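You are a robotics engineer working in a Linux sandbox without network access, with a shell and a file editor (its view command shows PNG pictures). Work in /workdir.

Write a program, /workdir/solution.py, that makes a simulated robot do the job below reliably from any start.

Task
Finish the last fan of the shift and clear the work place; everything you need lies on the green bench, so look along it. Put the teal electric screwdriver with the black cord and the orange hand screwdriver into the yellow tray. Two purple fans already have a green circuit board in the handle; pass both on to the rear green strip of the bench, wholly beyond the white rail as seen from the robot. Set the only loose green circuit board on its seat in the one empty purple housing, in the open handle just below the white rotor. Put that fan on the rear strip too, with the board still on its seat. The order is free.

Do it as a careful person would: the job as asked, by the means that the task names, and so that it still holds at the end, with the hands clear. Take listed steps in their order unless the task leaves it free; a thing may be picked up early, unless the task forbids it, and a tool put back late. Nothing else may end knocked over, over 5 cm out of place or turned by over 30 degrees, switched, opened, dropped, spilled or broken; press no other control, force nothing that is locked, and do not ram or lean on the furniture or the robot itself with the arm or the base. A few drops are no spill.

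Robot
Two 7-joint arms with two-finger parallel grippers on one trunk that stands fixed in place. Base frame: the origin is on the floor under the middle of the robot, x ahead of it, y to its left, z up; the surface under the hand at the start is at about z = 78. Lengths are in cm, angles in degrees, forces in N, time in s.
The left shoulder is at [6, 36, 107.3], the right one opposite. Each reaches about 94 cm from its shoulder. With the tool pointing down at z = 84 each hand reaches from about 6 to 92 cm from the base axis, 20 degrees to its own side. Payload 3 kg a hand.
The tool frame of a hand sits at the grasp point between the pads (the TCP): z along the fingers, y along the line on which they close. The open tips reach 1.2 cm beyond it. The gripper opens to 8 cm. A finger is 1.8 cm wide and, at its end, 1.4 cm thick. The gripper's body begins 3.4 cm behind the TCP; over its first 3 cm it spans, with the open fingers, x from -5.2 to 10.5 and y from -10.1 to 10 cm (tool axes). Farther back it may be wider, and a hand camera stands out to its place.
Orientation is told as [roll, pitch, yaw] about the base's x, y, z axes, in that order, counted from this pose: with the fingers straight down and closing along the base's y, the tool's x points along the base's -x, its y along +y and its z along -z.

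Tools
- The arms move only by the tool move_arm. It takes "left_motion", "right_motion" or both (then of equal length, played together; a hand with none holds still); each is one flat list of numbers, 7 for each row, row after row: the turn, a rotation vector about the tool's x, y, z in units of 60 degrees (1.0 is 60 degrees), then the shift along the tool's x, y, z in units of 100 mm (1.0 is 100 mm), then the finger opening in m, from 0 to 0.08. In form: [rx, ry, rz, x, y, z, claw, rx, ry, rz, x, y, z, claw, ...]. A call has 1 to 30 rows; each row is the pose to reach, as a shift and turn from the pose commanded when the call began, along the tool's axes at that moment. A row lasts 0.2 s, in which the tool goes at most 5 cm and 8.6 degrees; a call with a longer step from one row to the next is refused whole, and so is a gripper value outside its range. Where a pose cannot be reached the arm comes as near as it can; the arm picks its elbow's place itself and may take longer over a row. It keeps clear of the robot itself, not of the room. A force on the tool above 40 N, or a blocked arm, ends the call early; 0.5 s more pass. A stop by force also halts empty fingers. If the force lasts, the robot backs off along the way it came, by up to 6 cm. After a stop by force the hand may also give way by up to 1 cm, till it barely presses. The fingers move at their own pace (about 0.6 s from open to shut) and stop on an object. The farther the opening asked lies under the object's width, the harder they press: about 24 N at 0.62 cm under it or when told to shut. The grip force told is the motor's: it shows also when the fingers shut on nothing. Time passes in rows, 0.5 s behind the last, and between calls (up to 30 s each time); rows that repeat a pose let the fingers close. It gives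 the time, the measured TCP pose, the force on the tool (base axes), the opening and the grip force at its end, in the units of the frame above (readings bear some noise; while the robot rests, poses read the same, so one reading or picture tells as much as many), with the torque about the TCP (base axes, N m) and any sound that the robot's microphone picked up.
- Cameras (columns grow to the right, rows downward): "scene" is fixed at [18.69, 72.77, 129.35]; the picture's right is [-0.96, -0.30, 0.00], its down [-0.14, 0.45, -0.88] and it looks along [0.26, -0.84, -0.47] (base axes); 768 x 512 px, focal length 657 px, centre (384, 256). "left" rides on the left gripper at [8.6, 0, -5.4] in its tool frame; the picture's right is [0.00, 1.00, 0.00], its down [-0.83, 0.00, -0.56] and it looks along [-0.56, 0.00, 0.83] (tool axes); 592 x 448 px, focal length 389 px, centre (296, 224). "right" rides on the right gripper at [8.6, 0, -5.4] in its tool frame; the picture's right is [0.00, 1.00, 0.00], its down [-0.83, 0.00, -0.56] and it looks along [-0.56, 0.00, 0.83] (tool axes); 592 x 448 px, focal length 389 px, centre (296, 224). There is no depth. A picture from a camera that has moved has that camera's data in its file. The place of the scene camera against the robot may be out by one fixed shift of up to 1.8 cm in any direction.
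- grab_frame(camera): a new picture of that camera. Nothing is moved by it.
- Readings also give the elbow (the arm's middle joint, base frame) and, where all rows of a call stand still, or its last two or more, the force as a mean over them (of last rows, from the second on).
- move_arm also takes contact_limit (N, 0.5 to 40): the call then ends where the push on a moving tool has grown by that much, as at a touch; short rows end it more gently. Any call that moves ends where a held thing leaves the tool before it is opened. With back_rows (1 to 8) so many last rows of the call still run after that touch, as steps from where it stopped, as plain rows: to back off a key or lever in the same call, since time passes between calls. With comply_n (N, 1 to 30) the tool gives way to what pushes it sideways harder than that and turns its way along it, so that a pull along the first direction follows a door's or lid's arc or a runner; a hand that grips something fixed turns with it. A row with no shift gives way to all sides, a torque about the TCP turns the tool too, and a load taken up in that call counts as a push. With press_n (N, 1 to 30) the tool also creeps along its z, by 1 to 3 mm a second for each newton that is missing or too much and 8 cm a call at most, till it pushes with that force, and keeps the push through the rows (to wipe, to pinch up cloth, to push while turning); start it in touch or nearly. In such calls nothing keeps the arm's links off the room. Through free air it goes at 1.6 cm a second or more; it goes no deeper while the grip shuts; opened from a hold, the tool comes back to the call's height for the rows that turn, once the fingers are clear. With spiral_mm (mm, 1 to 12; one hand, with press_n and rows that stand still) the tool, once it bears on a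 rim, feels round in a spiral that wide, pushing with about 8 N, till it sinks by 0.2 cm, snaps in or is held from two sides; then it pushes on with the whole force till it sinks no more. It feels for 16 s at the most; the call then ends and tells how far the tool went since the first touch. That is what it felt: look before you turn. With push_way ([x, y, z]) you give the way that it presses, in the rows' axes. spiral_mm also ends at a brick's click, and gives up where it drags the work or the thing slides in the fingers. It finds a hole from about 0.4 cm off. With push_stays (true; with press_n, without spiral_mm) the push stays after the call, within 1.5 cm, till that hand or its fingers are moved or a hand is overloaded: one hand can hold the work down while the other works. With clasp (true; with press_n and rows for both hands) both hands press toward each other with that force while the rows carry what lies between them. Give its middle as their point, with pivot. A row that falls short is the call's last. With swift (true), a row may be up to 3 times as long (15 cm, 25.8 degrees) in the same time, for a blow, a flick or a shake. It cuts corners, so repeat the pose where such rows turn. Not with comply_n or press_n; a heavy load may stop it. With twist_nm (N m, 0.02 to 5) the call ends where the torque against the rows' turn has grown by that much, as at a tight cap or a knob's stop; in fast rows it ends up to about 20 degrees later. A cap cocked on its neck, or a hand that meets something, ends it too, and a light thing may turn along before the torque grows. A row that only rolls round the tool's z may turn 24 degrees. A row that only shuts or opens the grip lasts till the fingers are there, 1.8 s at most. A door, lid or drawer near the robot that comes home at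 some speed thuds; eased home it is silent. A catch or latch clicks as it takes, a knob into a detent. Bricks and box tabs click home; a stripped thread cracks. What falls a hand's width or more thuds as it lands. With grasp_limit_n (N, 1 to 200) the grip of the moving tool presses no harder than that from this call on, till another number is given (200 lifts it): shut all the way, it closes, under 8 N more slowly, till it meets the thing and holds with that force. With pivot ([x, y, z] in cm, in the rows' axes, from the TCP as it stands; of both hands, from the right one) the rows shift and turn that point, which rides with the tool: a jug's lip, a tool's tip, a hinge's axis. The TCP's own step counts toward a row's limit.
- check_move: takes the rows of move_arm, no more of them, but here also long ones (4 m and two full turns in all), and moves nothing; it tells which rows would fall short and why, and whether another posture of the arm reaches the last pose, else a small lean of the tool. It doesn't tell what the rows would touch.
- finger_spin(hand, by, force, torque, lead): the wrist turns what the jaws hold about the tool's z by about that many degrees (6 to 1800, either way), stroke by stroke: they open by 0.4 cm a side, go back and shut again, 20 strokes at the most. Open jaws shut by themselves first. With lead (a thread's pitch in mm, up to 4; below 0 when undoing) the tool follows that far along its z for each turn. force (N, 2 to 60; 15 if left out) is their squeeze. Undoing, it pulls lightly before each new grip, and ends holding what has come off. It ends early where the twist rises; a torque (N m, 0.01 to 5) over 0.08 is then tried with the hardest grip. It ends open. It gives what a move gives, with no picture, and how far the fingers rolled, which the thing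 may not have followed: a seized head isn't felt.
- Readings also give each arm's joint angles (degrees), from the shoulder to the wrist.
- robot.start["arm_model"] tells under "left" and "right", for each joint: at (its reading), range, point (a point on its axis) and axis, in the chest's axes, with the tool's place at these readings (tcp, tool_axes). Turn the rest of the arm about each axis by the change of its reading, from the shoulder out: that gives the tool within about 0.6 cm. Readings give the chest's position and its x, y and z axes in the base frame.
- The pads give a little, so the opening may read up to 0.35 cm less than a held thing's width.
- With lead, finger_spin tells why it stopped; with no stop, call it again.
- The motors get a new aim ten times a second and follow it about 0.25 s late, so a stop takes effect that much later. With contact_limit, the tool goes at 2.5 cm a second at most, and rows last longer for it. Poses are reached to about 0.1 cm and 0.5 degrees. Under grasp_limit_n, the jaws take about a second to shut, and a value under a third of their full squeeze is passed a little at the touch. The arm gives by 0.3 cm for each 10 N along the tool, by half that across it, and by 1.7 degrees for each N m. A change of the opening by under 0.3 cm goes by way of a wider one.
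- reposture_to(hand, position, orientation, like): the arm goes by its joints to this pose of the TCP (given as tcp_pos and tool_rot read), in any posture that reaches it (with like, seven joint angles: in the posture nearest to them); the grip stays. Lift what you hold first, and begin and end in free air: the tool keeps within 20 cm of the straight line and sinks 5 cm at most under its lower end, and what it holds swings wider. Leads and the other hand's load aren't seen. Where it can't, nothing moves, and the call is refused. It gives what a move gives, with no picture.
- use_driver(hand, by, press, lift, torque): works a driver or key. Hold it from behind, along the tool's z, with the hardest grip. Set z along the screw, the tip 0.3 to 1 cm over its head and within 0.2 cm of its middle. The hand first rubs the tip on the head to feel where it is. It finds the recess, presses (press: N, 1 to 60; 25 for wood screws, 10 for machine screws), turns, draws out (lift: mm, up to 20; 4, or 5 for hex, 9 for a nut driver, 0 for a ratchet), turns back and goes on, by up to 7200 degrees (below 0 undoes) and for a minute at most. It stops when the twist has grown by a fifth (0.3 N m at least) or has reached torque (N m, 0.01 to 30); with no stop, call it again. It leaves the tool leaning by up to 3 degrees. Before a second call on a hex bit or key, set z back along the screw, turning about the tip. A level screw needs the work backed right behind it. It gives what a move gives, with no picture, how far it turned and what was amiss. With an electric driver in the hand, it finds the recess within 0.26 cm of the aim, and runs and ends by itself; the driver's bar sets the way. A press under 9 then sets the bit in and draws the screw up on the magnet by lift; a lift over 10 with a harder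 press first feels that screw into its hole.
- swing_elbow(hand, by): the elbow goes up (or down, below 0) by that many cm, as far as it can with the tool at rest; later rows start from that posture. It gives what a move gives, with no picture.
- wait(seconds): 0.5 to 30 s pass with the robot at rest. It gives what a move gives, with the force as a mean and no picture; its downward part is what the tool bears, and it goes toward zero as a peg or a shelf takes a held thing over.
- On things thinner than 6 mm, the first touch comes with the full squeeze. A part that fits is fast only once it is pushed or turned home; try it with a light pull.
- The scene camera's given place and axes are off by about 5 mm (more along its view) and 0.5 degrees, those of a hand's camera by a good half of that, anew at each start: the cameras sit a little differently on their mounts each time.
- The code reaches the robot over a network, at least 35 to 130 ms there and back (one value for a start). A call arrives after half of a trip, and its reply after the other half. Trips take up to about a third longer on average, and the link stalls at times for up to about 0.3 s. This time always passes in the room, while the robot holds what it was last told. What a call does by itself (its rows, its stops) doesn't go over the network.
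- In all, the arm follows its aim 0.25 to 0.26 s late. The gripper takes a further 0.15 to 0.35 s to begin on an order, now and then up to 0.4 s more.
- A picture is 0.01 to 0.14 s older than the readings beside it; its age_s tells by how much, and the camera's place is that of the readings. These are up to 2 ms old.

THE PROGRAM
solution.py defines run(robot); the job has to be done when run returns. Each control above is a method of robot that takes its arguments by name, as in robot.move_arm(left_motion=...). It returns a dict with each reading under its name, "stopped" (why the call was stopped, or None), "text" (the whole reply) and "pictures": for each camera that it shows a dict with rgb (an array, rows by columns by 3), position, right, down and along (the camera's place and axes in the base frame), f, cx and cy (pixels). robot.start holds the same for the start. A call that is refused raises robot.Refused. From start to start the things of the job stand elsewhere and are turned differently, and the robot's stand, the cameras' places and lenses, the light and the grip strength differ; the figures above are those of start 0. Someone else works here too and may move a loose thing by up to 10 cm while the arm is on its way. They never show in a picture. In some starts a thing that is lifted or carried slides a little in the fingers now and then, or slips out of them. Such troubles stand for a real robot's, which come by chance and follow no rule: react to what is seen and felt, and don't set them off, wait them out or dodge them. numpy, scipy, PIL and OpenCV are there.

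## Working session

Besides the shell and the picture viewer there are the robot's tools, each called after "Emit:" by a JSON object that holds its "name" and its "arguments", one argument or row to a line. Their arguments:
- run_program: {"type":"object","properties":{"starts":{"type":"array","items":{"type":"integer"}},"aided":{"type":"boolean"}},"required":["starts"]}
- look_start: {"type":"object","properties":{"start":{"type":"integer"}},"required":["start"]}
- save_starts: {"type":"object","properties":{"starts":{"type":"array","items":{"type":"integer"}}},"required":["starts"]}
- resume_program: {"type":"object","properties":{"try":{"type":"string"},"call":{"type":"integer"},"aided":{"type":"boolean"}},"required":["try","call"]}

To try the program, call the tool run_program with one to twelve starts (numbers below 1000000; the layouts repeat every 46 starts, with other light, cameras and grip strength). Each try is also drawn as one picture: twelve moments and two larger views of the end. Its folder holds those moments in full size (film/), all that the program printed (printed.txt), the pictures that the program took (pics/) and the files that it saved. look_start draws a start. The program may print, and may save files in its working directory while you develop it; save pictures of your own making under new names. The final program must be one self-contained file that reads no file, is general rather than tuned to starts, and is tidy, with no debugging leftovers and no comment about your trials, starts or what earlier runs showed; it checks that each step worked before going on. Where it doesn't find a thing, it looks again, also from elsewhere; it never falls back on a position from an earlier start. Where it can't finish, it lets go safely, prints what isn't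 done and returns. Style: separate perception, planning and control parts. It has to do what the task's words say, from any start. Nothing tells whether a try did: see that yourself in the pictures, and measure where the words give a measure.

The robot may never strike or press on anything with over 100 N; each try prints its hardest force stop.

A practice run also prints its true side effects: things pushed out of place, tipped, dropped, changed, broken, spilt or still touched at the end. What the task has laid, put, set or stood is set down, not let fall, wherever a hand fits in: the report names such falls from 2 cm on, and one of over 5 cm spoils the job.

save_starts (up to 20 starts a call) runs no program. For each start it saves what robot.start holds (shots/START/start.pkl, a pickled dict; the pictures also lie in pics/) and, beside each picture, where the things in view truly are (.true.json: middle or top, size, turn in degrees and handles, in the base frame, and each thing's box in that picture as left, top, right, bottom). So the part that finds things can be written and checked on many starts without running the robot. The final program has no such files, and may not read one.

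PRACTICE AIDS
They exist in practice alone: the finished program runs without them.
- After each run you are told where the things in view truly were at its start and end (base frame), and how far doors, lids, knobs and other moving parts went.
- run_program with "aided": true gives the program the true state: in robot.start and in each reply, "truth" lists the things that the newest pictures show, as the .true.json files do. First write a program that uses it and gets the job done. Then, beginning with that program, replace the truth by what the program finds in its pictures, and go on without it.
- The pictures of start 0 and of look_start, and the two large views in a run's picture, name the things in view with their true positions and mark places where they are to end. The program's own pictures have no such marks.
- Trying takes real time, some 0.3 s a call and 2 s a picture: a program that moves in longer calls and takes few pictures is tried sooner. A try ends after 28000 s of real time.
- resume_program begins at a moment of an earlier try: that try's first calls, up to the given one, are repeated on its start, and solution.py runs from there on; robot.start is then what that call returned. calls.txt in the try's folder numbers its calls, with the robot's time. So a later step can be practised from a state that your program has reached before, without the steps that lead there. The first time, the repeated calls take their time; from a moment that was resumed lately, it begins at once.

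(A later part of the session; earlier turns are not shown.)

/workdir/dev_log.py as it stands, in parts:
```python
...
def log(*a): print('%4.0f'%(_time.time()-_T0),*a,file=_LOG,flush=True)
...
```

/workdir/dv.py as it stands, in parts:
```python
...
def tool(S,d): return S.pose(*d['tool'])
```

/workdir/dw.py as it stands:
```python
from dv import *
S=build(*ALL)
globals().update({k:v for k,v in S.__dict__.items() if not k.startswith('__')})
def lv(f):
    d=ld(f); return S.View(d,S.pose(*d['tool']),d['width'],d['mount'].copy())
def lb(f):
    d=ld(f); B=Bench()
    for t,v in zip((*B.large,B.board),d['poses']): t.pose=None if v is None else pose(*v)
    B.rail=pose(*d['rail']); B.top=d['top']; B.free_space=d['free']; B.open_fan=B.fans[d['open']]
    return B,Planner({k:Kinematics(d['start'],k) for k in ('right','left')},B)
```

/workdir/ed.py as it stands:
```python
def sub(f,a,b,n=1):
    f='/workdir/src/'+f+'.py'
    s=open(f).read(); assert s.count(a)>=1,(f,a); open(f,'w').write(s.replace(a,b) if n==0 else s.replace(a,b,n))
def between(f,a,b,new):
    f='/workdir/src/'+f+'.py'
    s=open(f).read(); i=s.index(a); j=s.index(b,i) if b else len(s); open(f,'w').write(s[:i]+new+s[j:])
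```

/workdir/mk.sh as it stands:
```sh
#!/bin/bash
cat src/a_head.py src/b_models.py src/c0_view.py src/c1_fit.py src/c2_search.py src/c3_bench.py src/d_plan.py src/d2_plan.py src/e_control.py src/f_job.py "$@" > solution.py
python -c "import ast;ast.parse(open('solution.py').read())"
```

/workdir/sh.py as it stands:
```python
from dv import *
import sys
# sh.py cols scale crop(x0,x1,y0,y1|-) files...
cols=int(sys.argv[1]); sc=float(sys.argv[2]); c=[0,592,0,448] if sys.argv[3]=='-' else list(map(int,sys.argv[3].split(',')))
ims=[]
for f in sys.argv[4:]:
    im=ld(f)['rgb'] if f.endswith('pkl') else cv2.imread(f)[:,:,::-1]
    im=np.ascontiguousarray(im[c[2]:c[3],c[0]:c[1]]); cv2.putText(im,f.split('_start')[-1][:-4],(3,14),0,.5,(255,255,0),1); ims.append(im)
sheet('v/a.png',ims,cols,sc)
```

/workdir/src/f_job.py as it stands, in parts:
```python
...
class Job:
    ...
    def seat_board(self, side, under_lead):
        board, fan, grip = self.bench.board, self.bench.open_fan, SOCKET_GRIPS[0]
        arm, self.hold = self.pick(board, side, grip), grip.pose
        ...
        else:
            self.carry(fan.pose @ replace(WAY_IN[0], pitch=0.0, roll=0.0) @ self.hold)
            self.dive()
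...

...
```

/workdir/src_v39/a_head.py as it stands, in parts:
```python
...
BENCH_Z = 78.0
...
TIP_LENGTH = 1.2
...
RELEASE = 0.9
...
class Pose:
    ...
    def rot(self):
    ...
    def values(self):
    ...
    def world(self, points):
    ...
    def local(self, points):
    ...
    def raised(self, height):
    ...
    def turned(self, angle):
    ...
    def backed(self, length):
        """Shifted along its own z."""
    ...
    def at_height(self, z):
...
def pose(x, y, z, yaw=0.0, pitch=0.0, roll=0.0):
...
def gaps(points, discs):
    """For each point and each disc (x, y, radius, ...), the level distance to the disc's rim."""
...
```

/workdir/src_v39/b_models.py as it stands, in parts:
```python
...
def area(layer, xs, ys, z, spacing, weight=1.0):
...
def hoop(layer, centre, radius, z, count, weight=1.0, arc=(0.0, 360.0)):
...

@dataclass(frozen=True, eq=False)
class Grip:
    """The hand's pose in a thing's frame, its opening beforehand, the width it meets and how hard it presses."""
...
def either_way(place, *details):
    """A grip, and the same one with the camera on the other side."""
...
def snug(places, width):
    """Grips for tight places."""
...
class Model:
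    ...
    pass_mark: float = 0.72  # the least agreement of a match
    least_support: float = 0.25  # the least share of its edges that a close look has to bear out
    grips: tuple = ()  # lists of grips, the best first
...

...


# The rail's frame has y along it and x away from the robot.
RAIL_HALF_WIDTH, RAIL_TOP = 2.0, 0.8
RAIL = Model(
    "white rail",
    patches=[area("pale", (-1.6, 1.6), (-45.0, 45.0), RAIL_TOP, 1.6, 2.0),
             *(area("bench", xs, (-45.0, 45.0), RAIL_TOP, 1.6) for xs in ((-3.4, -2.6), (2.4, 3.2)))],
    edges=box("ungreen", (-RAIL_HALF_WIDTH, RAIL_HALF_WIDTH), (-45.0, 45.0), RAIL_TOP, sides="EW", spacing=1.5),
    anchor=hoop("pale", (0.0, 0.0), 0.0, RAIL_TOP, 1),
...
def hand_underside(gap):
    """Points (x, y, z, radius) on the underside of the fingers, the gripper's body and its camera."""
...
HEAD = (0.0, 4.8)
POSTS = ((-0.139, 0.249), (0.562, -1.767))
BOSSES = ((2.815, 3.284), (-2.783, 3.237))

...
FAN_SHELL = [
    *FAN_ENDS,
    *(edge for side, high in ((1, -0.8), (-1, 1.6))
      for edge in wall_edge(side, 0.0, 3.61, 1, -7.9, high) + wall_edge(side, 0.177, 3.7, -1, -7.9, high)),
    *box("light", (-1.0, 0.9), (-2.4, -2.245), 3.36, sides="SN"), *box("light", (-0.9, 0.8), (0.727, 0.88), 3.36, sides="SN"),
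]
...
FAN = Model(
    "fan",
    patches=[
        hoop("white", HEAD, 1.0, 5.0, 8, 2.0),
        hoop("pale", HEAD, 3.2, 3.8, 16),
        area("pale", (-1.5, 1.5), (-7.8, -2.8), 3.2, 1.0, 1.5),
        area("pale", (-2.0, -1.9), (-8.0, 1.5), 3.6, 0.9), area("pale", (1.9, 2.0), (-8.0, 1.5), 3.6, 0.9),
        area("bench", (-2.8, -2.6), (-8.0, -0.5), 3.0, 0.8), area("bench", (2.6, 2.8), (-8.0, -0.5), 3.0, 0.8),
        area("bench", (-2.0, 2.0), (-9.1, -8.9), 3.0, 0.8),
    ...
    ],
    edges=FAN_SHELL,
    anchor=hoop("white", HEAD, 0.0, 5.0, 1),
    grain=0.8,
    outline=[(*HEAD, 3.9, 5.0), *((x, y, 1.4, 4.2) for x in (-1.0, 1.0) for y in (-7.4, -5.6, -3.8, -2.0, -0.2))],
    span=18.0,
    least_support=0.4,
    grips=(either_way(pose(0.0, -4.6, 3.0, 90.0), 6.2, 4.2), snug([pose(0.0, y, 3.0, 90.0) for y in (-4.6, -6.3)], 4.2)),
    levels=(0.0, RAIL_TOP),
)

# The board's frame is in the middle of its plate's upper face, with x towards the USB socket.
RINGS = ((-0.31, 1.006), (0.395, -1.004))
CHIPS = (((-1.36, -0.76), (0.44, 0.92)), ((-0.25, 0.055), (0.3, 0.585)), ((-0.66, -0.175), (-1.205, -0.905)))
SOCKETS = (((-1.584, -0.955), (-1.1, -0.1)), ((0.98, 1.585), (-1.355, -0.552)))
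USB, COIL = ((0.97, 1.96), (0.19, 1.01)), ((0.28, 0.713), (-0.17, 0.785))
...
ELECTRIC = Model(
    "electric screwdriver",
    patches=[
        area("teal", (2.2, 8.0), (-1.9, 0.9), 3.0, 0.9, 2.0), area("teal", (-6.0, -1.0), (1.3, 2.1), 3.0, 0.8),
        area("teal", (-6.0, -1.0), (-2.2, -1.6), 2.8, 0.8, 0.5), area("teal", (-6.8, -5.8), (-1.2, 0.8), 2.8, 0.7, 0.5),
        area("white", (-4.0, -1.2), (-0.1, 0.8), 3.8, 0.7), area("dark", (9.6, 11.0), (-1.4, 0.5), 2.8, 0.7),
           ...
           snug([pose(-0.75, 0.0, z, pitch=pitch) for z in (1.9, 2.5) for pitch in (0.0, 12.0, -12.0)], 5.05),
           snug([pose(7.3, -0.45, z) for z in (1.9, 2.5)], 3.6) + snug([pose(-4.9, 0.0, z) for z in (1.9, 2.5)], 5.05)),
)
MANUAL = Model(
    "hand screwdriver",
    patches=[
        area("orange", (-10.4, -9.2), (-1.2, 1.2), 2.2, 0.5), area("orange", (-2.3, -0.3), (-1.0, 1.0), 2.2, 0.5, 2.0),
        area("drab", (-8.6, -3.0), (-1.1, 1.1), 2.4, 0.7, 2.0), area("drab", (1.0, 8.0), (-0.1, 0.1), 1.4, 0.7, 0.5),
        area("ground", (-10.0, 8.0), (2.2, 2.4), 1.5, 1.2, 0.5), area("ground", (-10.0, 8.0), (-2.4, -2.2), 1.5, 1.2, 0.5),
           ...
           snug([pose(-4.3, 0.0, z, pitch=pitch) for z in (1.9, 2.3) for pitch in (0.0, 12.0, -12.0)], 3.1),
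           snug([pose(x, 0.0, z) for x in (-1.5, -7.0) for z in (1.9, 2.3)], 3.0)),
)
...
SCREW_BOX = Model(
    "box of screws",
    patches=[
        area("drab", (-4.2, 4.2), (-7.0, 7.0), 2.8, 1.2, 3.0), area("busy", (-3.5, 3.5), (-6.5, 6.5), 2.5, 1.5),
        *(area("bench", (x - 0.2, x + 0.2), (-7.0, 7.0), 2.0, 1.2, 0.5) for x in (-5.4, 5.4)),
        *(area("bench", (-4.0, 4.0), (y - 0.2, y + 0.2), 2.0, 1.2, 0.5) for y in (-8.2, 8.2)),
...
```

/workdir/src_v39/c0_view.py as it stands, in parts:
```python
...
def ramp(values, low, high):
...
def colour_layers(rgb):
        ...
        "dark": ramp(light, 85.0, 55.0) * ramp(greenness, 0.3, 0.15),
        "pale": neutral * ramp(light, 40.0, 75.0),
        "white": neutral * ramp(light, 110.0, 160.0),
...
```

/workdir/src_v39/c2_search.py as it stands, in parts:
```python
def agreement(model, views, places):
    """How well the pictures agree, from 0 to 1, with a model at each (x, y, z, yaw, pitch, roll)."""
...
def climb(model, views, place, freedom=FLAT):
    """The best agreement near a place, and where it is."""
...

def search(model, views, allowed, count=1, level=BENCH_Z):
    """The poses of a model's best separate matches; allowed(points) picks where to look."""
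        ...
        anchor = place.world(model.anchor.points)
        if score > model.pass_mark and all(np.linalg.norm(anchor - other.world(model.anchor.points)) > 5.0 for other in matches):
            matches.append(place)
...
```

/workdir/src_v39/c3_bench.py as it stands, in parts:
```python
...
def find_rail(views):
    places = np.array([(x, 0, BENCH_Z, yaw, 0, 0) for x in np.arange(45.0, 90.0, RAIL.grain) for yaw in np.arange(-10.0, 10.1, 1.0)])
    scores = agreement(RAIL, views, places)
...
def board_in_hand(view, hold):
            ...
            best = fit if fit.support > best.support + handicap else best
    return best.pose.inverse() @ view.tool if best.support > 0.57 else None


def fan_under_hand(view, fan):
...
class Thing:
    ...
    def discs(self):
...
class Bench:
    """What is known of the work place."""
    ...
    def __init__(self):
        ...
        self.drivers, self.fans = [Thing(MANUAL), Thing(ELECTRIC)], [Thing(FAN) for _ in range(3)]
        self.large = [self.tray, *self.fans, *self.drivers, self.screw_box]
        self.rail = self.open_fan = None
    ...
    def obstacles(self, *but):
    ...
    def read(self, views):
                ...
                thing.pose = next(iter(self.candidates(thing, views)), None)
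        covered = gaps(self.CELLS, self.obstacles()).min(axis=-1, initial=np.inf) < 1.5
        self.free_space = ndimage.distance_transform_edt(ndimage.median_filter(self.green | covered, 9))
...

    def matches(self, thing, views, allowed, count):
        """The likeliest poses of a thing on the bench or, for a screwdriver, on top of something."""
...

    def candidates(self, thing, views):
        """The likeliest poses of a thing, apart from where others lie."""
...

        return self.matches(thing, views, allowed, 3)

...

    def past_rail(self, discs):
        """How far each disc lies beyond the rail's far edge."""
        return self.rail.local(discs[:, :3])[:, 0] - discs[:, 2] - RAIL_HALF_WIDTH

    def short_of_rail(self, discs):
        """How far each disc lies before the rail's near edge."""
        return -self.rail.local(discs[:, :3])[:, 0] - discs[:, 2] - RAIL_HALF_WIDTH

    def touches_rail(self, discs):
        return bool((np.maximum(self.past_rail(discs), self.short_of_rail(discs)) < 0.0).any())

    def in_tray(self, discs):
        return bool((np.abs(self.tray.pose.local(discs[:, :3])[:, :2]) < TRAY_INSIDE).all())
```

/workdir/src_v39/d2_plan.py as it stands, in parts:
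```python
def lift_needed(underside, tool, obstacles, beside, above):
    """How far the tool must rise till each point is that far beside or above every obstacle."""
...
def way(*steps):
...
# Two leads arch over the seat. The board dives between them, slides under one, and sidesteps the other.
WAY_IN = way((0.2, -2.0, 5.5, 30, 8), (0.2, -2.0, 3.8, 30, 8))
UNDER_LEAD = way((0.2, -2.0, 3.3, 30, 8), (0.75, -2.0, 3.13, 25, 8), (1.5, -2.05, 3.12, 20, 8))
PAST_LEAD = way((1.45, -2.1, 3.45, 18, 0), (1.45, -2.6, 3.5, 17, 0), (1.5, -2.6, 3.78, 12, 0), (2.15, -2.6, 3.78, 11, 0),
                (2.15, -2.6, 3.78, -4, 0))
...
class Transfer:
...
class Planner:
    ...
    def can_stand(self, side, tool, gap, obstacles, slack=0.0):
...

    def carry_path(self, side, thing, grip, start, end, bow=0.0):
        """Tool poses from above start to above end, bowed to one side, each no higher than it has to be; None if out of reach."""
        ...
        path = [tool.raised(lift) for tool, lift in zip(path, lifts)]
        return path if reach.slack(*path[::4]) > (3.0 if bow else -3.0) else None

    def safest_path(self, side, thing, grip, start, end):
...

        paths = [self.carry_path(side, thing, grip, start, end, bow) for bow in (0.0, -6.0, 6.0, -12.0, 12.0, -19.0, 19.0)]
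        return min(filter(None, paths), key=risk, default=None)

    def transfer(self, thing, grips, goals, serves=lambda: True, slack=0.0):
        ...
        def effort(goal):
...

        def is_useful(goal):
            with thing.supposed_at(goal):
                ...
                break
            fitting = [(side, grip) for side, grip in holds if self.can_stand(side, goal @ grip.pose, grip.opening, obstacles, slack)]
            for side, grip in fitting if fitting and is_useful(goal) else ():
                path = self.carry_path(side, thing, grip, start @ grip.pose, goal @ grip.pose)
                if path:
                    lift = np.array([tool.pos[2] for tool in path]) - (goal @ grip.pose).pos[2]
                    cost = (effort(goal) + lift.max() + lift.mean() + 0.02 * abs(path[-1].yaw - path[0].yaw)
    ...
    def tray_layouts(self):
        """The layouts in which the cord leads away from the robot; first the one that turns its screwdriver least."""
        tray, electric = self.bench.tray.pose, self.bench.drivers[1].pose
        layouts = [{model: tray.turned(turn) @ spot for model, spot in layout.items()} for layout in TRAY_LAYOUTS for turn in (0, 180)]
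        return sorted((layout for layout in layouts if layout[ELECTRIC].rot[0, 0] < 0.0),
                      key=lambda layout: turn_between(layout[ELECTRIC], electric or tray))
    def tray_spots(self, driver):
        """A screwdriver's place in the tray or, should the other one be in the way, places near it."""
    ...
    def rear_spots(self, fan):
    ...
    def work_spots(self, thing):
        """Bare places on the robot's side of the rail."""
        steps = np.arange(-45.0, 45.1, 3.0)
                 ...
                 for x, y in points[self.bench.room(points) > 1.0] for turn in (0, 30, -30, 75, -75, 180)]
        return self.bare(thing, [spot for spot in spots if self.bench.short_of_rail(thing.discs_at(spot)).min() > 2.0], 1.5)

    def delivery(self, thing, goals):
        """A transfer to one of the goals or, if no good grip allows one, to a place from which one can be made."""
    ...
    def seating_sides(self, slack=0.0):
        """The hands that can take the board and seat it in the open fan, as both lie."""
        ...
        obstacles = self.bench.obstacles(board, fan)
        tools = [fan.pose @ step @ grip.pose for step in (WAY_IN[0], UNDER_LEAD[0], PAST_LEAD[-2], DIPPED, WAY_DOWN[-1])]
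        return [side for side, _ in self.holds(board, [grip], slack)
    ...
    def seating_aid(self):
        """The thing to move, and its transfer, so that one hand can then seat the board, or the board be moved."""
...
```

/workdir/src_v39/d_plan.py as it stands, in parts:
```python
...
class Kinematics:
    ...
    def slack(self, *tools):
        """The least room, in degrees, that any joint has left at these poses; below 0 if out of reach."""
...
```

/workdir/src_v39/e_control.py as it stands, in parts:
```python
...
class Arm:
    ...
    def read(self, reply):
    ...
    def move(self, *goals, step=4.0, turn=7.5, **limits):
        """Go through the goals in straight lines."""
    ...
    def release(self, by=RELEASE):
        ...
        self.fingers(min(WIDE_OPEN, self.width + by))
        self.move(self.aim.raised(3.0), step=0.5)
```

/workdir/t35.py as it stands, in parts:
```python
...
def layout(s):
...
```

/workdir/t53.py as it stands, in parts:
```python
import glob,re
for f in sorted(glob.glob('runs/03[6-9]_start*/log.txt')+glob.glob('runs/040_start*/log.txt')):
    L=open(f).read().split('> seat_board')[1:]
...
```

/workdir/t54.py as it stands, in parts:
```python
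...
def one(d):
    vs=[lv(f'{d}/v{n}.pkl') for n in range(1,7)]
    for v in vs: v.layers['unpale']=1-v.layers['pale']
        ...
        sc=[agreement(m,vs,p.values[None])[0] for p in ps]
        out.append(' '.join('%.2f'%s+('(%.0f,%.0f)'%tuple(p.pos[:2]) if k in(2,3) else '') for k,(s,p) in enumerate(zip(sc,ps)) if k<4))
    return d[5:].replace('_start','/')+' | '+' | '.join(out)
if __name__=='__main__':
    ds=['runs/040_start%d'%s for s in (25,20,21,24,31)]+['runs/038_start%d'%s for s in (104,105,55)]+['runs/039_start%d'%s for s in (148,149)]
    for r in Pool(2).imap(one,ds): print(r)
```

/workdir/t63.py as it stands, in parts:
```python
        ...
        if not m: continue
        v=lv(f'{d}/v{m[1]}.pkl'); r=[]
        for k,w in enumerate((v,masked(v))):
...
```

```bash
cd /workdir && cat > t64.py <<'E'
from dw import *
import glob,re,sys
from multiprocessing import Pool
def variants():
    P=FAN.patches
    un=[replace(p,layer='tinted') if p.layer=='bench' else p for p in P]
    busy=[hoop('busy',HEAD,2.4,4.3,12,1.5),area('busy',(-1.8,1.8),(-2.4,1.0),3.3,0.9,1.0)]
    return {'tint':replace(FAN,patches=un),'tint+busy':replace(FAN,patches=un+busy)}
def one(d):
    vs=[lv(f'{d}/v{n}.pkl') for n in range(1,7)]
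    for v in vs: v.layers['tinted']=1-(1-v.layers['bench'])*ramp(np.abs(v.layers['warmth']),0.45,0.25)
    out=[]
    for n,m in variants().items():
        m=replace(m,pass_mark=0.0)
        ps=search(m,vs,lambda s:(s[:,0]>15)&(s[:,0]<100)&(abs(s[:,1])<90),6)
        sc=[agreement(m,vs,p.values[None])[0] for p in ps]
        out.append(' '.join('%.2f'%s+('(%.0f,%.0f)'%tuple(p.pos[:2]) if k in(2,3) else '') for k,(s,p) in enumerate(zip(sc,ps)) if k<4))
    return d[5:].replace('_start','/')+' | '+' | '.join(out)
if __name__=='__main__':
    ds=['runs/040_start%d'%s for s in (25,20,21,22,23,24,26,27,28,29,30,31)]+['runs/038_start%d'%s for s in (104,105,55)]+['runs/039_start%d'%s for s in (148,149,138,139,140)]
    for r in Pool(2).imap(one,ds): print(r)
E
time python t64.py
```

```text
040/25 | 0.85 0.85 0.77(85,3) 0.76(50,65) | 0.85 0.84 0.78(77,16) 0.77(87,3)
040/20 | 0.93 0.93 0.90(69,24) 0.76(66,21) | 0.92 0.90 0.88(39,11) 0.73(38,11)
040/21 | 0.99 0.94 0.94(68,38) 0.79(44,71) | 0.94 0.92 0.89(68,38) 0.79(48,-3)
040/22 | 0.94 0.90 0.89(64,19) 0.78(66,-21) | 0.91 0.89 0.88(64,19) 0.73(45,11)
040/23 | 0.99 0.92 0.91(68,38) 0.78(44,71) | 0.93 0.92 0.90(68,38) 0.75(67,37)
040/24 | 0.99 0.90 0.90(63,19) 0.77(66,-22) | 0.94 0.90 0.89(63,19) 0.76(38,-0)
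040/26 | 0.98 0.91 0.90(64,19) 0.77(66,-56) | 0.91 0.88 0.88(64,28) 0.74(42,9)
040/27 | 0.96 0.94 0.93(69,33) 0.76(70,-54) | 0.93 0.91 0.91(69,33) 0.74(47,-11)
040/28 | 0.96 0.92 0.91(68,29) 0.77(71,-48) | 0.93 0.91 0.89(68,38) 0.78(39,18)
040/29 | 0.99 0.92 0.91(69,24) 0.78(71,-54) | 0.93 0.91 0.91(69,24) 0.79(48,-8)
040/30 | 0.94 0.93 0.92(68,33) 0.76(44,66) | 0.92 0.92 0.91(68,33) 0.74(67,32)
040/31 | 0.96 0.92 0.89(64,29) 0.78(66,-11) | 0.91 0.90 0.89(64,29) 0.75(35,11)
038/104 | 0.92 0.92 0.91(30,8) 0.78(61,55) | 0.88 0.86 0.84(58,33) 0.71(57,23)
038/105 | 0.97 0.92 0.91(58,33) 0.79(61,-54) | 0.89 0.89 0.87(58,33) 0.75(31,4)
038/55 | 0.98 0.92 0.90(69,29) 0.82(44,70) | 0.94 0.89 0.88(69,29) 0.78(40,13)
039/148 | 0.95 0.90 0.87(58,24) 0.74(60,-55) | 0.91 0.88 0.86(58,24) 0.77(27,7)
039/149 | 0.97 0.91 0.90(58,43) 0.78(61,-44) | 0.91 0.89 0.88(58,34) 0.80(33,15)
039/138 | 0.98 0.91 0.90(64,19) 0.78(37,-0) | 0.93 0.90 0.89(64,28) 0.80(37,-0)
039/139 | 0.99 0.92 0.89(63,19) 0.77(66,-21) | 0.94 0.89 0.87(63,19) 0.78(42,-1)
039/140 | 0.91 0.89 0.87(69,28) 0.77(71,56) | 0.90 0.86 0.86(69,28) 0.77(47,2)
real	0m59.136s
user	1m40.119s
sys	0m13.079s
```

```bash
cd /workdir && cat > t65.py <<'E'
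from dw import *
import glob,re,sys
from multiprocessing import Pool
P=FAN.patches
un=[replace(p,layer='tinted') if p.layer=='bench' else p for p in P]
busy=[hoop('busy',HEAD,2.4,4.3,12,1.5),area('busy',(-1.8,1.8),(-2.4,1.0),3.3,0.9,1.0)]
M=replace(FAN,patches=un+busy,pass_mark=0.0)
def prep(v):
    v.layers['tinted']=1-(1-v.layers['bench'])*ramp(np.abs(v.layers['warmth']),0.45,0.25); return v
def one(d):
    vs=[prep(lv(f'{d}/v{n}.pkl')) for n in range(1,7)]
    out=[]
    for m,al,c in ((M,lambda s:(s[:,0]>15)&(s[:,0]<100)&(abs(s[:,1])<90)&(abs(s[:,1])>50),1),(replace(SCREW_BOX,pass_mark=0.),lambda s:(s[:,0]>15)&(s[:,0]<100)&(abs(s[:,1])<90),3)):
        ps=search(m,vs,al,c)
        out.append(' '.join('%.2f(%.0f,%.0f)'%(agreement(m,vs,p.values[None])[0],*p.pos[:2]) for p in ps))
    L=open(d+'/log.txt').read(); sc=[]
    for m in re.finditer(r'confirm v(\d+) fan fit([\d.]+)\((.*?)\|(.*?)\)',L):
        if float(m[2])<.4: continue
        v=prep(lv(f'{d}/v{m[1]}.pkl')); p=pose(*map(float,(m[3]+' '+m[4]).split()))
        q=pose(*p.pos[:2],78,p.yaw).values
        sc.append((climb(FAN,[v],q)[0],climb(M,[v],q)[0]))
    out.append(str(np.min(sc,0).round(2)))
    return d[5:].replace('_start','/')+' | '+' | '.join(out)
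if __name__=='__main__':
    ds=sorted(glob.glob('runs/03[6-9]_start*')+glob.glob('runs/040_start*'))
    for r in Pool(2).imap(one,ds): print(r)
E
time python t65.py
```

```text
036/46 | 0.66(66,-55) | 0.94(43,-15) | [0.9  0.85]
036/50 | 0.71(44,71) | 0.97(49,-5) | [0.92 0.85]
036/51 | 0.69(71,-55) | 0.95(49,-10) | [0.92 0.87]
036/58 | 0.69(61,-55) | 0.97(39,-10) 0.66(31,8) | [0.84 0.81]
036/59 | 0.69(56,-67) | 0.95(39,-10) | [0.91 0.85]
036/61 | 0.71(61,-54) | 0.96(38,-10) | [0.89 0.87]
036/62 | 0.70(61,-54) | 0.95(38,-10) | [0.9  0.85]
036/63 | 0.70(70,-56) | 0.98(48,-15) | [0.9  0.84]
036/64 | 0.70(44,66) | 0.92(48,-10) | [0.93 0.87]
036/65 | 0.69(71,-53) | 0.93(49,-10) | [0.92 0.86]
037/104 | 0.70(61,54) | 0.88(38,-9) 0.68(55,-67) | [0.85 0.81]
037/105 | 0.72(61,-54) | 0.98(38,-10) | [0.92 0.86]
037/15 | 0.69(61,-54) | 0.96(38,-10) | [0.9  0.86]
037/16 | 0.71(56,-67) | 0.91(38,-10) | [0.88 0.85]
037/17 | 0.70(70,-58) | 0.92(49,-15) | [0.9  0.86]
037/18 | 0.70(70,-54) | 0.90(48,-10) 0.67(39,8) | [0.91 0.82]
037/19 | 0.70(44,66) | 0.94(48,-10) | [0.9  0.86]
037/9 | 0.68(70,56) | 0.97(48,-4) | [0.91 0.83]
038/104 | 0.70(61,55) | 0.88(38,-9) 0.66(57,-66) | [0.87 0.82]
038/105 | 0.72(61,-54) | 0.98(39,-10) | [0.92 0.87]
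038/15 | 0.69(61,-54) | 0.96(38,-10) | [0.92 0.86]
038/16 | 0.71(61,-53) | 0.92(38,-10) | [0.84 0.8 ]
038/17 | 0.69(70,-56) | 0.92(49,-15) 0.62(50,76) | [0.91 0.86]
038/55 | 0.72(44,70) | 0.92(48,-5) | [0.93 0.86]
039/138 | 0.70(39,61) | 0.92(43,-15) | [0.88 0.86]
039/139 | 0.67(66,-57) | 0.97(43,-15) | [0.91 0.86]
039/140 | 0.68(70,-53) | 0.94(48,-15) | [0.91 0.86]
039/141 | 0.66(66,52) | 0.96(44,-15) | [0.89 0.82]
039/142 | 0.71(72,-59) | 0.96(48,-5) 0.65(48,15) | [0.92 0.87]
039/143 | 0.67(71,54) | 0.97(48,-10) | [0.91 0.84]
039/144 | 0.65(38,61) | 0.95(44,-15) 0.65(38,9) | [0.9  0.86]
039/145 | 0.71(70,-53) | 0.94(49,-10) 0.66(49,11) | [0.88 0.84]
039/146 | 0.74(44,71) | 0.92(48,-5) 0.63(40,13) | [0.92 0.86]
039/148 | 0.67(61,-54) | 0.96(38,-10) | [0.86 0.86]
039/149 | 0.71(63,47) | 0.97(38,1) | [0.92 0.85]
039/152 | 0.67(66,55) | 0.95(43,-15) 0.67(39,0) | [0.92 0.87]
040/20 | 0.68(71,53) | 0.97(48,-10) | [0.82 0.78]
040/21 | 0.71(44,71) | 0.94(48,-5) | [0.91 0.86]
040/22 | 0.68(66,-56) | 0.93(44,-15) 0.66(45,9) | [0.88 0.84]
040/23 | 0.71(44,71) | 0.97(49,-5) 0.66(38,14) | [0.91 0.85]
040/24 | 0.68(66,56) | 0.96(43,-15) 0.64(40,-1) | [0.92 0.86]
040/25 | 0.70(50,69) | 0.94(77,15) | [0.85 0.87]
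040/26 | 0.70(66,-58) | 0.94(43,-15) 0.65(41,10) | [0.91 0.83]
040/27 | 0.70(70,-54) | 0.95(49,-10) | [0.91 0.84]
040/28 | 0.71(44,70) | 0.95(48,-4) | [0.92 0.86]
040/29 | 0.71(71,-54) | 0.96(49,-10) | [0.92 0.85]
040/30 | 0.70(44,66) | 0.92(48,-10) | [0.91 0.82]
040/31 | 0.70(39,71) | 0.94(44,-4) | [0.88 0.84]
real	1m25.256s
user	2m28.730s
sys	0m18.458s
```

```bash
cd /workdir && cp -r src src_v40 && cat > t66.py <<'E'
from dw import *
B,P=lb('runs/040_start20/b52.pkl')
K=P.reaches['left']
print(K.limits)
vs=[lv(f'runs/040_start25/v{n}.pkl') for n in range(1,7)]
B=Bench(); B.read(vs)
for t in (*B.large,B.board): print(t.model.name,None if t.pose is None else t.pose.values.round(1))
print(B.rail.values)
E=B.drivers[1].pose; F=pose(88.3,2.9,78,82)
for r in (0,5,8,12,16,20):
    print('roll',r,[round(K.slack(t,t.at_height(90)),1) for s in (1,-1) for turn in (0,180) for t in [E@pose(-.75,0,1.9,roll=s*r)@pose(0,0,.7,turn)]])
for p in (0,10,15,20,25,-10,-15,-25):
    print('pitch',p,[round(K.slack(t,t.at_height(90)),1) for y in (60,120,240,300) for t in [F@pose(*HEAD,3.1,y,p)]])
E
python t66.py; python sh.py 2 1.6 150,450,100,400 $(grep -m2 -o "confirm v[0-9]* electric" runs/040_start24/log.txt | sed 's/confirm \(v[0-9]*\).*/runs\/040_start24\/\1.pkl/') $(grep "still" runs/040_start24/log.txt | tail -2 | sed 's/.*still \(v[0-9]*\).*/runs\/040_start24\/\1.pkl/')
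```

```text
[[-164.  164.]
 [ -99.   99.]
 [-164.  164.]
 [   6.  174.]
 [-164.  164.]
 [ -33.  179.]
 [-209.  119.]]
yellow tray [65.  44.5 78.   0.   0.   0. ]
fan [ 57.3 -28.   78.   81.5   0.    0. ]
fan [ 57.1 -18.9  78.   86.5   0.    0. ]
fan [50.4 65.1 78.   0.   0.   0. ]
hand screwdriver [ 78.5 -19.7  78.   -9.5   0.    0. ]
electric screwdriver [ 90.5  25.6  78.  -87.3   0.    0. ]
box of screws [  76.9   14.6   78.  -103.5    0.     0. ]
circuit board [ 72.2 -11.1  78.4 -62.5  12.    0. ]
[5.22862398e+01 2.29408779e-03 7.80000000e+01 2.98908513e-01
 0.00000000e+00 0.00000000e+00]
roll 0 [-90.0, -90.0, -90.0, -90.0]
roll 5 [-90.0, -90.0, -90.0, -90.0]
roll 8 [-90.0, -90.0, -90.0, -90.0]
roll 12 [-90.0, -90.0, -90.0, -90.0]
roll 16 [np.float64(-2.5), np.float64(-2.5), -90.0, -90.0]
roll 20 [np.float64(6.8), np.float64(5.8), -90.0, -90.0]
pitch 0 [-90.0, -90.0, -90.0, -90.0]
pitch 10 [-90.0, -90.0, -90.0, -90.0]
pitch 15 [np.float64(-0.1), -90.0, -90.0, -90.0]
pitch 20 [np.float64(-3.0), np.float64(-1.3), -90.0, -90.0]
pitch 25 [np.float64(-7.1), np.float64(5.5), -90.0, -90.0]
pitch -10 [-90.0, -90.0, -90.0, -90.0]
pitch -15 [-90.0, -90.0, np.float64(1.7), -90.0]
pitch -25 [-90.0, -90.0, np.float64(17.3), np.float64(5.5)]
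```

View /workdir/v/a.png

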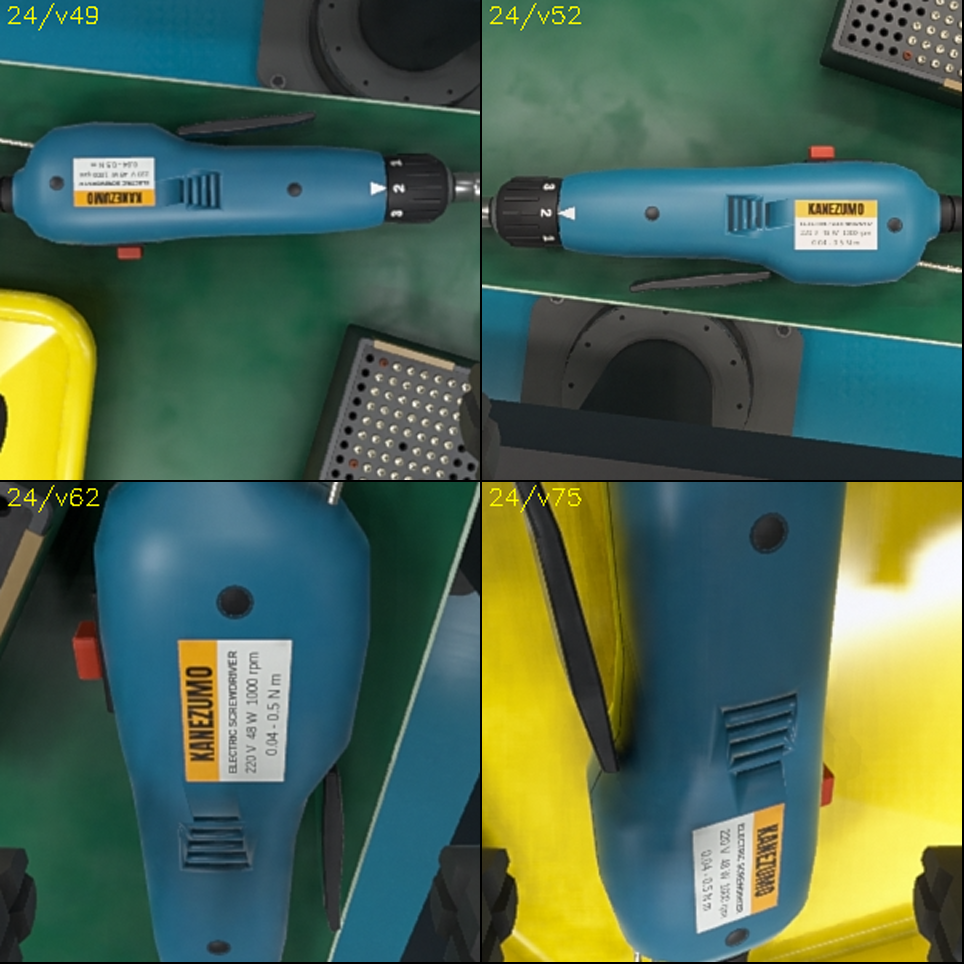

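```bash
cd /workdir && cat > e3.py <<'E'
from ed import *
# --- models
sub('b_models','''@dataclass(frozen=True, eq=False)
class Model:''','''def rolled(x, y, height, width):
    """Grips round a lying thing's axis that lean to the side, for the edge of an arm's reach; the lower finger just clears the bench."""
    places = [pose(x, y, height, roll=side * roll) for roll in (10.0, 14.0, 18.0, 22.0) for side in (-1, 1)]
    corners = [(0.0, side * ((width + RELEASE) / 2 + 1.4), -TIP_LENGTH) for side in (-1, 1)]
    return snug([place.backed((0.1 - place.world(corners)[:, 2].min()) / place.rot[2, 2]) for place in places], width)


@dataclass(frozen=True, eq=False)
class Model:''')
sub('b_models','''    least_support: float = 0.25''','''    far_margin: float = 0.0  # what is added to that for a match from afar, where taller things look much like it
    least_support: float = 0.25''')
between('b_models','''        area("bench", (-2.8, -2.6), (-8.0, -0.5), 3.0, 0.8)''','''    ],
    edges=FAN_SHELL''','''        hoop("busy", HEAD, 2.4, 4.3, 12, 1.5), area("busy", (-1.8, 1.8), (-2.4, 1.0), 3.3, 0.9),
        area("tinted", (-2.8, -2.6), (-8.0, -0.5), 3.0, 0.8), area("tinted", (2.6, 2.8), (-8.0, -0.5), 3.0, 0.8),
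        area("tinted", (-2.0, 2.0), (-9.1, -8.9), 3.0, 0.8),
        hoop("tinted", HEAD, 4.4, 3.0, 10, 0.5, arc=(20, 160)),
''')
sub('b_models','''    span=18.0,
    least_support=0.4,
    grips=(either_way(pose(0.0, -4.6, 3.0, 90.0), 6.2, 4.2), snug([pose(0.0, y, 3.0, 90.0) for y in (-4.6, -6.3)], 4.2)),
''','''    span=18.0,
    pass_mark=0.68,
    far_margin=0.07,
    least_support=0.4,
    grips=(either_way(pose(0.0, -4.6, 3.0, 90.0), 6.2, 4.2),
           snug([pose(0.0, y, 3.0, 90.0) for y in (-4.6, -6.3)], 4.2),
           snug([pose(*HEAD, 3.0, yaw) for yaw in (60.0, 120.0)], 7.1),
           *(snug([pose(*HEAD, 3.1, yaw, lean) for yaw in (60.0, 120.0)], 7.1) + snug([pose(0.0, -4.6, 3.1, 90.0, -lean)], 4.2)
             for lean in (12.0, 19.0, 26.0))),
''')
sub('b_models','''for z in (1.9, 2.5)], 5.05)),
)''','''for z in (1.9, 2.5)], 5.05),
           rolled(-0.75, 0.0, 1.9, 5.05)),
)''')
sub('b_models','''for x in (-1.5, -7.0) for z in (1.9, 2.3)], 3.0)),''','''for x in (-1.5, -7.0) for z in (1.9, 2.3)], 3.0),
           rolled(-4.3, 0.0, 1.6, 3.1) + snug([pose(-4.3, 0.0, 2.0, pitch=pitch) for pitch in (24.0, -24.0)], 3.1)),''')
sub('b_models',"# The rail's frame has y along it and x away from the robot.","# The rail's frame has y along it, and x from the work place across to the rear strip.")
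sub('c0_view','''        "pale": neutral''','''        "tinted": 1.0 - neutral,
        "pale": neutral''')
# --- perception
sub('c2_search','''def search(model, views, allowed, count=1, level=BENCH_Z):''','''def search(model, views, allowed, count=1, level=BENCH_Z, margin=0.0):''')
sub('c2_search','''if score > model.pass_mark and all(''','''if score > model.pass_mark + margin and all(''')
sub('c3_bench','''np.arange(45.0, 90.0, RAIL.grain)''','''np.arange(30.0, 95.0, RAIL.grain)''')
sub('c3_bench','''[self.tray, *self.fans, *self.drivers, self.screw_box]''','''[self.tray, self.screw_box, *self.fans, *self.drivers]''')
sub('c3_bench','''        covered = gaps(''','''        if self.rail and self.tray.pose and self.rail.local(self.tray.pose.pos)[0] > 0.0:
            self.rail = self.rail.turned(180.0)
        covered = gaps(''')
between('c3_bench','''    def matches(self''','''    def candidates''','''    def matches(self, thing, views, allowed, count, margin=0.0):
        """The likeliest poses of a thing on the bench or, for a screwdriver, on top of something."""
        return (search(thing.model, views, allowed, count, BENCH_Z, margin)
                or (search(thing.model, views, allowed, count, BENCH_Z + 2.0, margin) if thing in self.drivers else []))

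''')
sub('c3_bench','''allowed, 3)''','''allowed, 3, thing.model.far_margin)''')
between('c3_bench','''    def past_rail''','''    def in_tray''','''    def past_rail(self, discs):
        """How far each disc lies beyond the rail, on the rear strip."""
        return self.rail.local(discs[:, :3])[:, 0] - discs[:, 2] - RAIL_HALF_WIDTH

    def off_rail(self, discs):
        """How far each disc lies from the rail, on whichever side."""
        return np.abs(self.rail.local(discs[:, :3])[:, 0]) - discs[:, 2] - RAIL_HALF_WIDTH

    def touches_rail(self, discs):
        return bool(self.off_rail(discs).min() < 0.0)

''')
# --- planning
sub('d2_plan','''start, end, bow=0.0):''','''start, end, bow=0.0, slack=-3.0):''')
sub('d2_plan','''> (3.0 if bow else -3.0) else None''','''> slack else None''')
sub('d2_plan','''        paths = [self.carry_path(side, thing, grip, start, end, bow) for bow in (0.0, -6.0, 6.0, -12.0, 12.0, -19.0, 19.0)]
''','''        paths = [self.carry_path(side, thing, grip, start, end, bow, 3.0 if bow else -8.0)
                 for bow in (0.0, -6.0, 6.0, -12.0, 12.0, -19.0, 19.0)]
''')
sub('d2_plan','''"""The layouts in which the cord leads away from the robot; first''','''"""The layouts in which the cord leads towards the rail; first''')
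sub('d2_plan','''if layout[ELECTRIC].rot[0, 0] < 0.0),''','''if layout[ELECTRIC].rot[:, 0] @ self.bench.rail.rot[:, 0] < 0.0),''')
sub('d2_plan','''"""Bare places on the robot's side of the rail."""''','''"""Bare places off the rail."""''')
sub('d2_plan','''self.bench.short_of_rail(thing''','''self.bench.off_rail(thing''')
sub('d2_plan','''WAY_IN = way((0.2, -2.0, 5.5, 30, 8), (0.2, -2.0, 3.8, 30, 8))
''','''WAY_IN = way((0.2, -2.0, 5.5, 30, 8), (0.2, -2.0, 3.8, 30, 8))
OVER_FAN = replace(WAY_IN[0], pitch=0.0, roll=0.0)
''')
sub('d2_plan','''for step in (WAY_IN[0], UNDER_LEAD[0]''','''for step in (OVER_FAN, WAY_IN[0], UNDER_LEAD[0]''')
sub('f_job','''replace(WAY_IN[0], pitch=0.0, roll=0.0) @ self.hold''','''OVER_FAN @ self.hold''')
# --- control
sub('e_control','''self.move(self.aim.raised(3.0), step=0.5)''','''self.move(self.aim.backed(3.0), step=0.5)''')
E
python e3.py && ./mk.sh dev_log.py && python - <<'E'
s=open('/workdir/dw.py').read()
s=s.replace("zip((*B.large,B.board),d['poses'])","zip((*B.large,B.board) if int(f.split('runs/')[1][:3])>41 else (B.tray,*B.fans,*B.drivers,B.screw_box,B.board),d['poses'])")
open('/workdir/dw.py','w').write(s)
E
cat > t66.py <<'E'
from dw import *
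import time
def sh(t): return t and (t.side,t.grip.pose.values.round(1).tolist(),t.goal.values.round(1).tolist())
B,P=lb('runs/040_start20/b52.pkl')
f=B.open_fan; t0=time.time(); print('20',sh(P.delivery(f,P.rear_spots(f))),time.time()-t0)
vs=[lv(f'runs/040_start25/v{n}.pkl') for n in range(1,7)]
B=Bench(); B.read(vs); P.bench=B
for t in (*B.large,B.board): print(t.model.name,None if t.pose is None else t.pose.values.round(1))
print(B.rail.values.round(1))
for g in ELECTRIC.grips[-1][::2]+MANUAL.grips[-1][::2]: print(g.pose.values.round(2))
B.open_fan=B.fans[2]; B.open_fan.pose=pose(88.3,2.9,78,82)
for f in B.fans[:2]:
    t0=time.time(); t=P.delivery(f,P.rear_spots(f)); print(sh(t),time.time()-t0); f.pose=t.goal
print(P.seating_sides()); t0=time.time(); th,t=P.seating_aid(); print(th.model.name,sh(t),time.time()-t0); th.pose=t.goal
print(P.seating_sides())
f=B.open_fan; t=P.delivery(f,P.rear_spots(f)); print(sh(t)); f.pose=t.goal
for d in B.drivers:
    for _ in range(2):
        if B.in_tray(d.discs): break
        t0=time.time(); t=P.delivery(d,P.tray_spots(d)); print(d.model.name,sh(t),time.time()-t0); d.pose=t.goal
E
python t66.py
```

```text
20 ('right', [0.0, 4.8, 3.0, -120.0, -0.0, 0.0], [44.6, 5.8, 78.0, -64.0, -0.0, 0.0]) 279.4322099685669
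yellow tray [65.  44.5 78.   0.   0.   0. ]
box of screws [  76.9   14.6   78.  -103.5    0.     0. ]
fan [ 57.2 -28.   78.   82.8   0.    0. ]
fan [ 57.9 -18.9  78.   89.    0.    0. ]
fan [88.6  2.4 78.  83.5  0.   0. ]
hand screwdriver [ 78.5 -19.7  78.   -9.5   0.    0. ]
electric screwdriver [ 90.5  25.6  78.  -87.3   0.    0. ]
circuit board [ 72.2 -11.1  78.4 -62.5  12.    0. ]
[ 52.3   0.   78.  180.3   0.    0. ]
[-7.50e-01  2.00e-02  2.04e+00  1.80e+02  0.00e+00  1.00e+01]
[-7.50e-01 -2.00e-02  2.04e+00  1.80e+02 -0.00e+00 -1.00e+01]
[-7.50e-01  1.10e-01  2.32e+00  1.80e+02  0.00e+00  1.40e+01]
[-7.50e-01 -1.10e-01  2.32e+00  1.80e+02 -0.00e+00 -1.40e+01]
[ -0.75   0.23   2.59 180.     0.    18.  ]
[ -0.75  -0.23   2.59 180.    -0.   -18.  ]
[ -0.75   0.38   2.85 180.     0.    22.  ]
[ -0.75  -0.38   2.85 180.    -0.   -22.  ]
[-4.30e+00  5.00e-02  1.87e+00  1.80e+02  0.00e+00  1.00e+01]
[-4.30e+00 -5.00e-02  1.87e+00  1.80e+02 -0.00e+00 -1.00e+01]
[-4.30e+00  1.20e-01  2.09e+00  1.80e+02  0.00e+00  1.40e+01]
[-4.30e+00 -1.20e-01  2.09e+00  1.80e+02 -0.00e+00 -1.40e+01]
[ -4.3    0.22   2.29 180.     0.    18.  ]
[ -4.3   -0.22   2.29 180.    -0.   -18.  ]
[ -4.3    0.36   2.49 180.     0.    22.  ]
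[ -4.3   -0.36   2.49 180.    -0.   -22.  ]
[ -4.3   0.    2.  180.  -24.    0. ]
[ -4.3   0.    2.  180.   24.   -0. ]
('right', [0.0, -4.6, 3.0, -90.0, -0.0, 0.0], [38.6, -28.1, 78.0, 90.3, -0.0, 0.0]) 0.28438806533813477
('right', [0.0, -4.6, 3.0, 90.0, -0.0, 0.0], [38.6, -16.1, 78.0, 90.3, -0.0, 0.0]) 0.1602764129638672
[]
fan None 0.43013978004455566Traceback (most recent call last):
  File "/workdir/t66.py", line 14, in <module>
    print(P.seating_sides()); t0=time.time(); th,t=P.seating_aid(); print(th.model.name,sh(t),time.time()-t0); th.pose=t.goal
                                                                                                                       ^^^^^^
AttributeError: 'NoneType' object has no attribute 'goal'
```

```bash
cd /workdir && python - <<'E'
from ed import *
between('d2_plan','''            fitting = [(side, grip) for side, grip in holds if''','''        return best

    def relocation''','''            fitting = [(side, grip) for side, grip in holds if self.can_stand(side, goal @ grip.pose, grip.opening, obstacles, slack)]
            costs = {hold: effort(goal) + toil(*hold, goal) for hold in fitting}
            if min(costs.values(), default=np.inf) < least and is_useful(goal):
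                best, least = Transfer(*min(costs, key=costs.get), goal), min(costs.values())
''')
sub('d2_plan','''        def is_useful(goal):''','''        def toil(side, grip, goal):
            path = self.carry_path(side, thing, grip, start @ grip.pose, goal @ grip.pose)
            if path is None:
                return np.inf
            lift = np.array([tool.pos[2] for tool in path]) - (goal @ grip.pose).pos[2]
            return (lift.max() + lift.mean() + 0.02 * abs(path[-1].yaw - path[0].yaw)
                    + grip.pose.pos[2] + 5.0 * self.failures[thing, side, grip])

        def is_useful(goal):''')
E
cat > t67.py <<'E'
from dw import *
import time,cProfile
def sh(t): return t and (t.side,t.grip.pose.values.round(1).tolist(),t.goal.values.round(1).tolist())
B,P=lb('runs/040_start20/b52.pkl')
f=B.open_fan; t0=time.time(); print('20',sh(P.delivery(f,P.rear_spots(f))),time.time()-t0)
vs=[lv(f'runs/040_start25/v{n}.pkl') for n in range(1,7)]
B=Bench(); B.read(vs); P.bench=B
f=B.open_fan=B.fans[2]; B.open_fan.pose=pose(88.3,2.9,78,82)
for gs in FAN.grips[2:]:
  for g in gs:
    t=f.pose@g.pose
    print(g.pose.values.round(1),round(lift_needed(hand_underside(g.opening),t,B.obstacles(f),.3,.3),1),[round(P.reaches[s].slack(t,t.at_height(90)),1) for s in P.reaches])
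E
python t67.py
```

```text
20 ('right', [0.0, 4.8, 3.0, 60.0, -0.0, 0.0], [44.6, 5.8, 78.0, -64.0, -0.0, 0.0]) 41.27528953552246
[   0.     4.8    3.  -120.    -0.     0. ] 0.0 [-90.0, -90.0]
[ 0.   4.8  3.  60.  -0.   0. ] 0.0 [-90.0, -90.0]
[  0.    4.8   3.  -60.   -0.    0. ] 1.5 [-90.0, -90.0]
[  0.    4.8   3.  120.   -0.    0. ] 1.5 [-90.0, -90.0]
[   0.     4.8    3.1 -120.   -12.     0. ] 0.0 [-90.0, np.float64(-8.7)]
[ 0.   4.8  3.1 60.  12.   0. ] 0.0 [-90.0, np.float64(-8.7)]
[  0.    4.8   3.1 -60.  -12.    0. ] 1.2 [-90.0, -90.0]
[  0.    4.8   3.1 120.   12.    0. ] 1.2 [-90.0, -90.0]
[  0.   -4.6   3.1 -90.   12.   -0. ] 0.0 [-90.0, -90.0]
[  0.   -4.6   3.1  90.  -12.    0. ] 0.0 [-90.0, -90.0]
[   0.     4.8    3.1 -120.   -19.     0. ] 0.4 [-90.0, np.float64(9.5)]
[ 0.   4.8  3.1 60.  19.   0. ] 0.0 [-90.0, np.float64(-2.3)]
[  0.    4.8   3.1 -60.  -19.    0. ] 1.6 [-90.0, np.float64(-3.2)]
[  0.    4.8   3.1 120.   19.    0. ] 1.6 [-90.0, np.float64(-3.2)]
[  0.   -4.6   3.1 -90.   19.   -0. ] 0.0 [-90.0, -90.0]
[  0.   -4.6   3.1  90.  -19.    0. ] 0.0 [-90.0, -90.0]
[   0.     4.8    3.1 -120.   -26.     0. ] 1.7 [-90.0, np.float64(18.3)]
[ 0.   4.8  3.1 60.  26.   0. ] 0.0 [-90.0, np.float64(-8.2)]
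[  0.    4.8   3.1 -60.  -26.    0. ] 1.7 [np.float64(0.3), np.float64(6.6)]
[  0.    4.8   3.1 120.   26.    0. ] 1.7 [np.float64(0.3), np.float64(6.6)]
[  0.   -4.6   3.1 -90.   26.   -0. ] 0.0 [-90.0, -90.0]
[  0.   -4.6   3.1  90.  -26.    0. ] 0.0 [-90.0, -90.0]
```

```bash
cd /workdir && python - <<'E'
from ed import *
between('b_models','''           snug([pose(*HEAD, 3.0, yaw) for yaw in (60.0, 120.0)], 7.1),''','''    levels=(0.0, RAIL_TOP),
)

# The board''','''           snug([pose(*HEAD, 3.0, yaw) for yaw in PAST_TABS], 7.1),
           *(snug([pose(*HEAD, 3.3, yaw, lean) for yaw in PAST_TABS], 7.1) + snug([pose(0.0, -4.6, 3.1, 90.0, -lean)], 4.2)
             for lean in (10.0, 14.0, 18.0, 22.0, 26.0))),
''')
sub('b_models','''BOSSES = (''','''PAST_TABS = (56.0, 64.0, 116.0, 124.0)  # the hand's yaws at which the fingers meet the head between its tabs and its neck
BOSSES = (''')
E
sed -i 's/^f=B.open_fan; t0=time.time(); print(.20.*$//' t66.py; sed -i '/^for g in ELECTRIC/d' t66.py; python t66.py
```

```text
yellow tray [65.  44.5 78.   0.   0.   0. ]
box of screws [  76.9   14.6   78.  -103.5    0.     0. ]
fan [ 57.2 -28.   78.   82.8   0.    0. ]
fan [ 57.9 -18.9  78.   89.    0.    0. ]
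fan [88.6  2.4 78.  83.5  0.   0. ]
hand screwdriver [ 78.5 -19.7  78.   -9.5   0.    0. ]
electric screwdriver [ 90.5  25.6  78.  -87.3   0.    0. ]
circuit board [ 72.2 -11.1  78.4 -62.5  12.    0. ]
[ 52.3   0.   78.  180.3   0.    0. ]
('right', [0.0, -4.6, 3.0, -90.0, -0.0, 0.0], [38.6, -28.1, 78.0, 90.3, -0.0, 0.0]) 0.2853856086730957
('right', [0.0, -4.6, 3.0, 90.0, -0.0, 0.0], [38.6, -16.1, 78.0, 90.3, -0.0, 0.0]) 0.16176962852478027
[]
fan ('left', [0.0, 4.8, 3.3, -116.0, -14.0, 0.0], [67.3, -0.1, 78.0, 7.0, -0.0, 0.0]) 6.7448506355285645
['right']
('right', [0.0, -4.6, 3.0, 90.0, -0.0, 0.0], [43.4, -0.0, 78.0, 0.3, -0.0, 0.0])
hand screwdriver ('right', [-4.3, 0.0, 1.9, 180.0, -0.0, 0.0], [69.5, -16.7, 78.0, -9.5, -0.0, 0.0]) 1.7145366668701172
hand screwdriver ('left', [-4.3, 0.0, 1.9, 180.0, -0.0, 0.0], [59.8, 41.8, 78.3, 105.4, -0.0, 0.0]) 0.10621953010559082
electric screwdriver ('left', [-0.8, -0.2, 2.6, 0.0, -0.0, 18.0], [66.5, -1.4, 78.0, -87.3, -0.0, 0.0]) 8.407805681228638
electric screwdriver ('left', [-0.8, 0.0, 1.9, 0.0, -0.0, 0.0], [66.1, 46.6, 78.3, -64.0, -0.0, 0.0]) 0.053735971450805664
```

```bash
cd /workdir && ./mk.sh dev_log.py
```

```text
(no output)
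```

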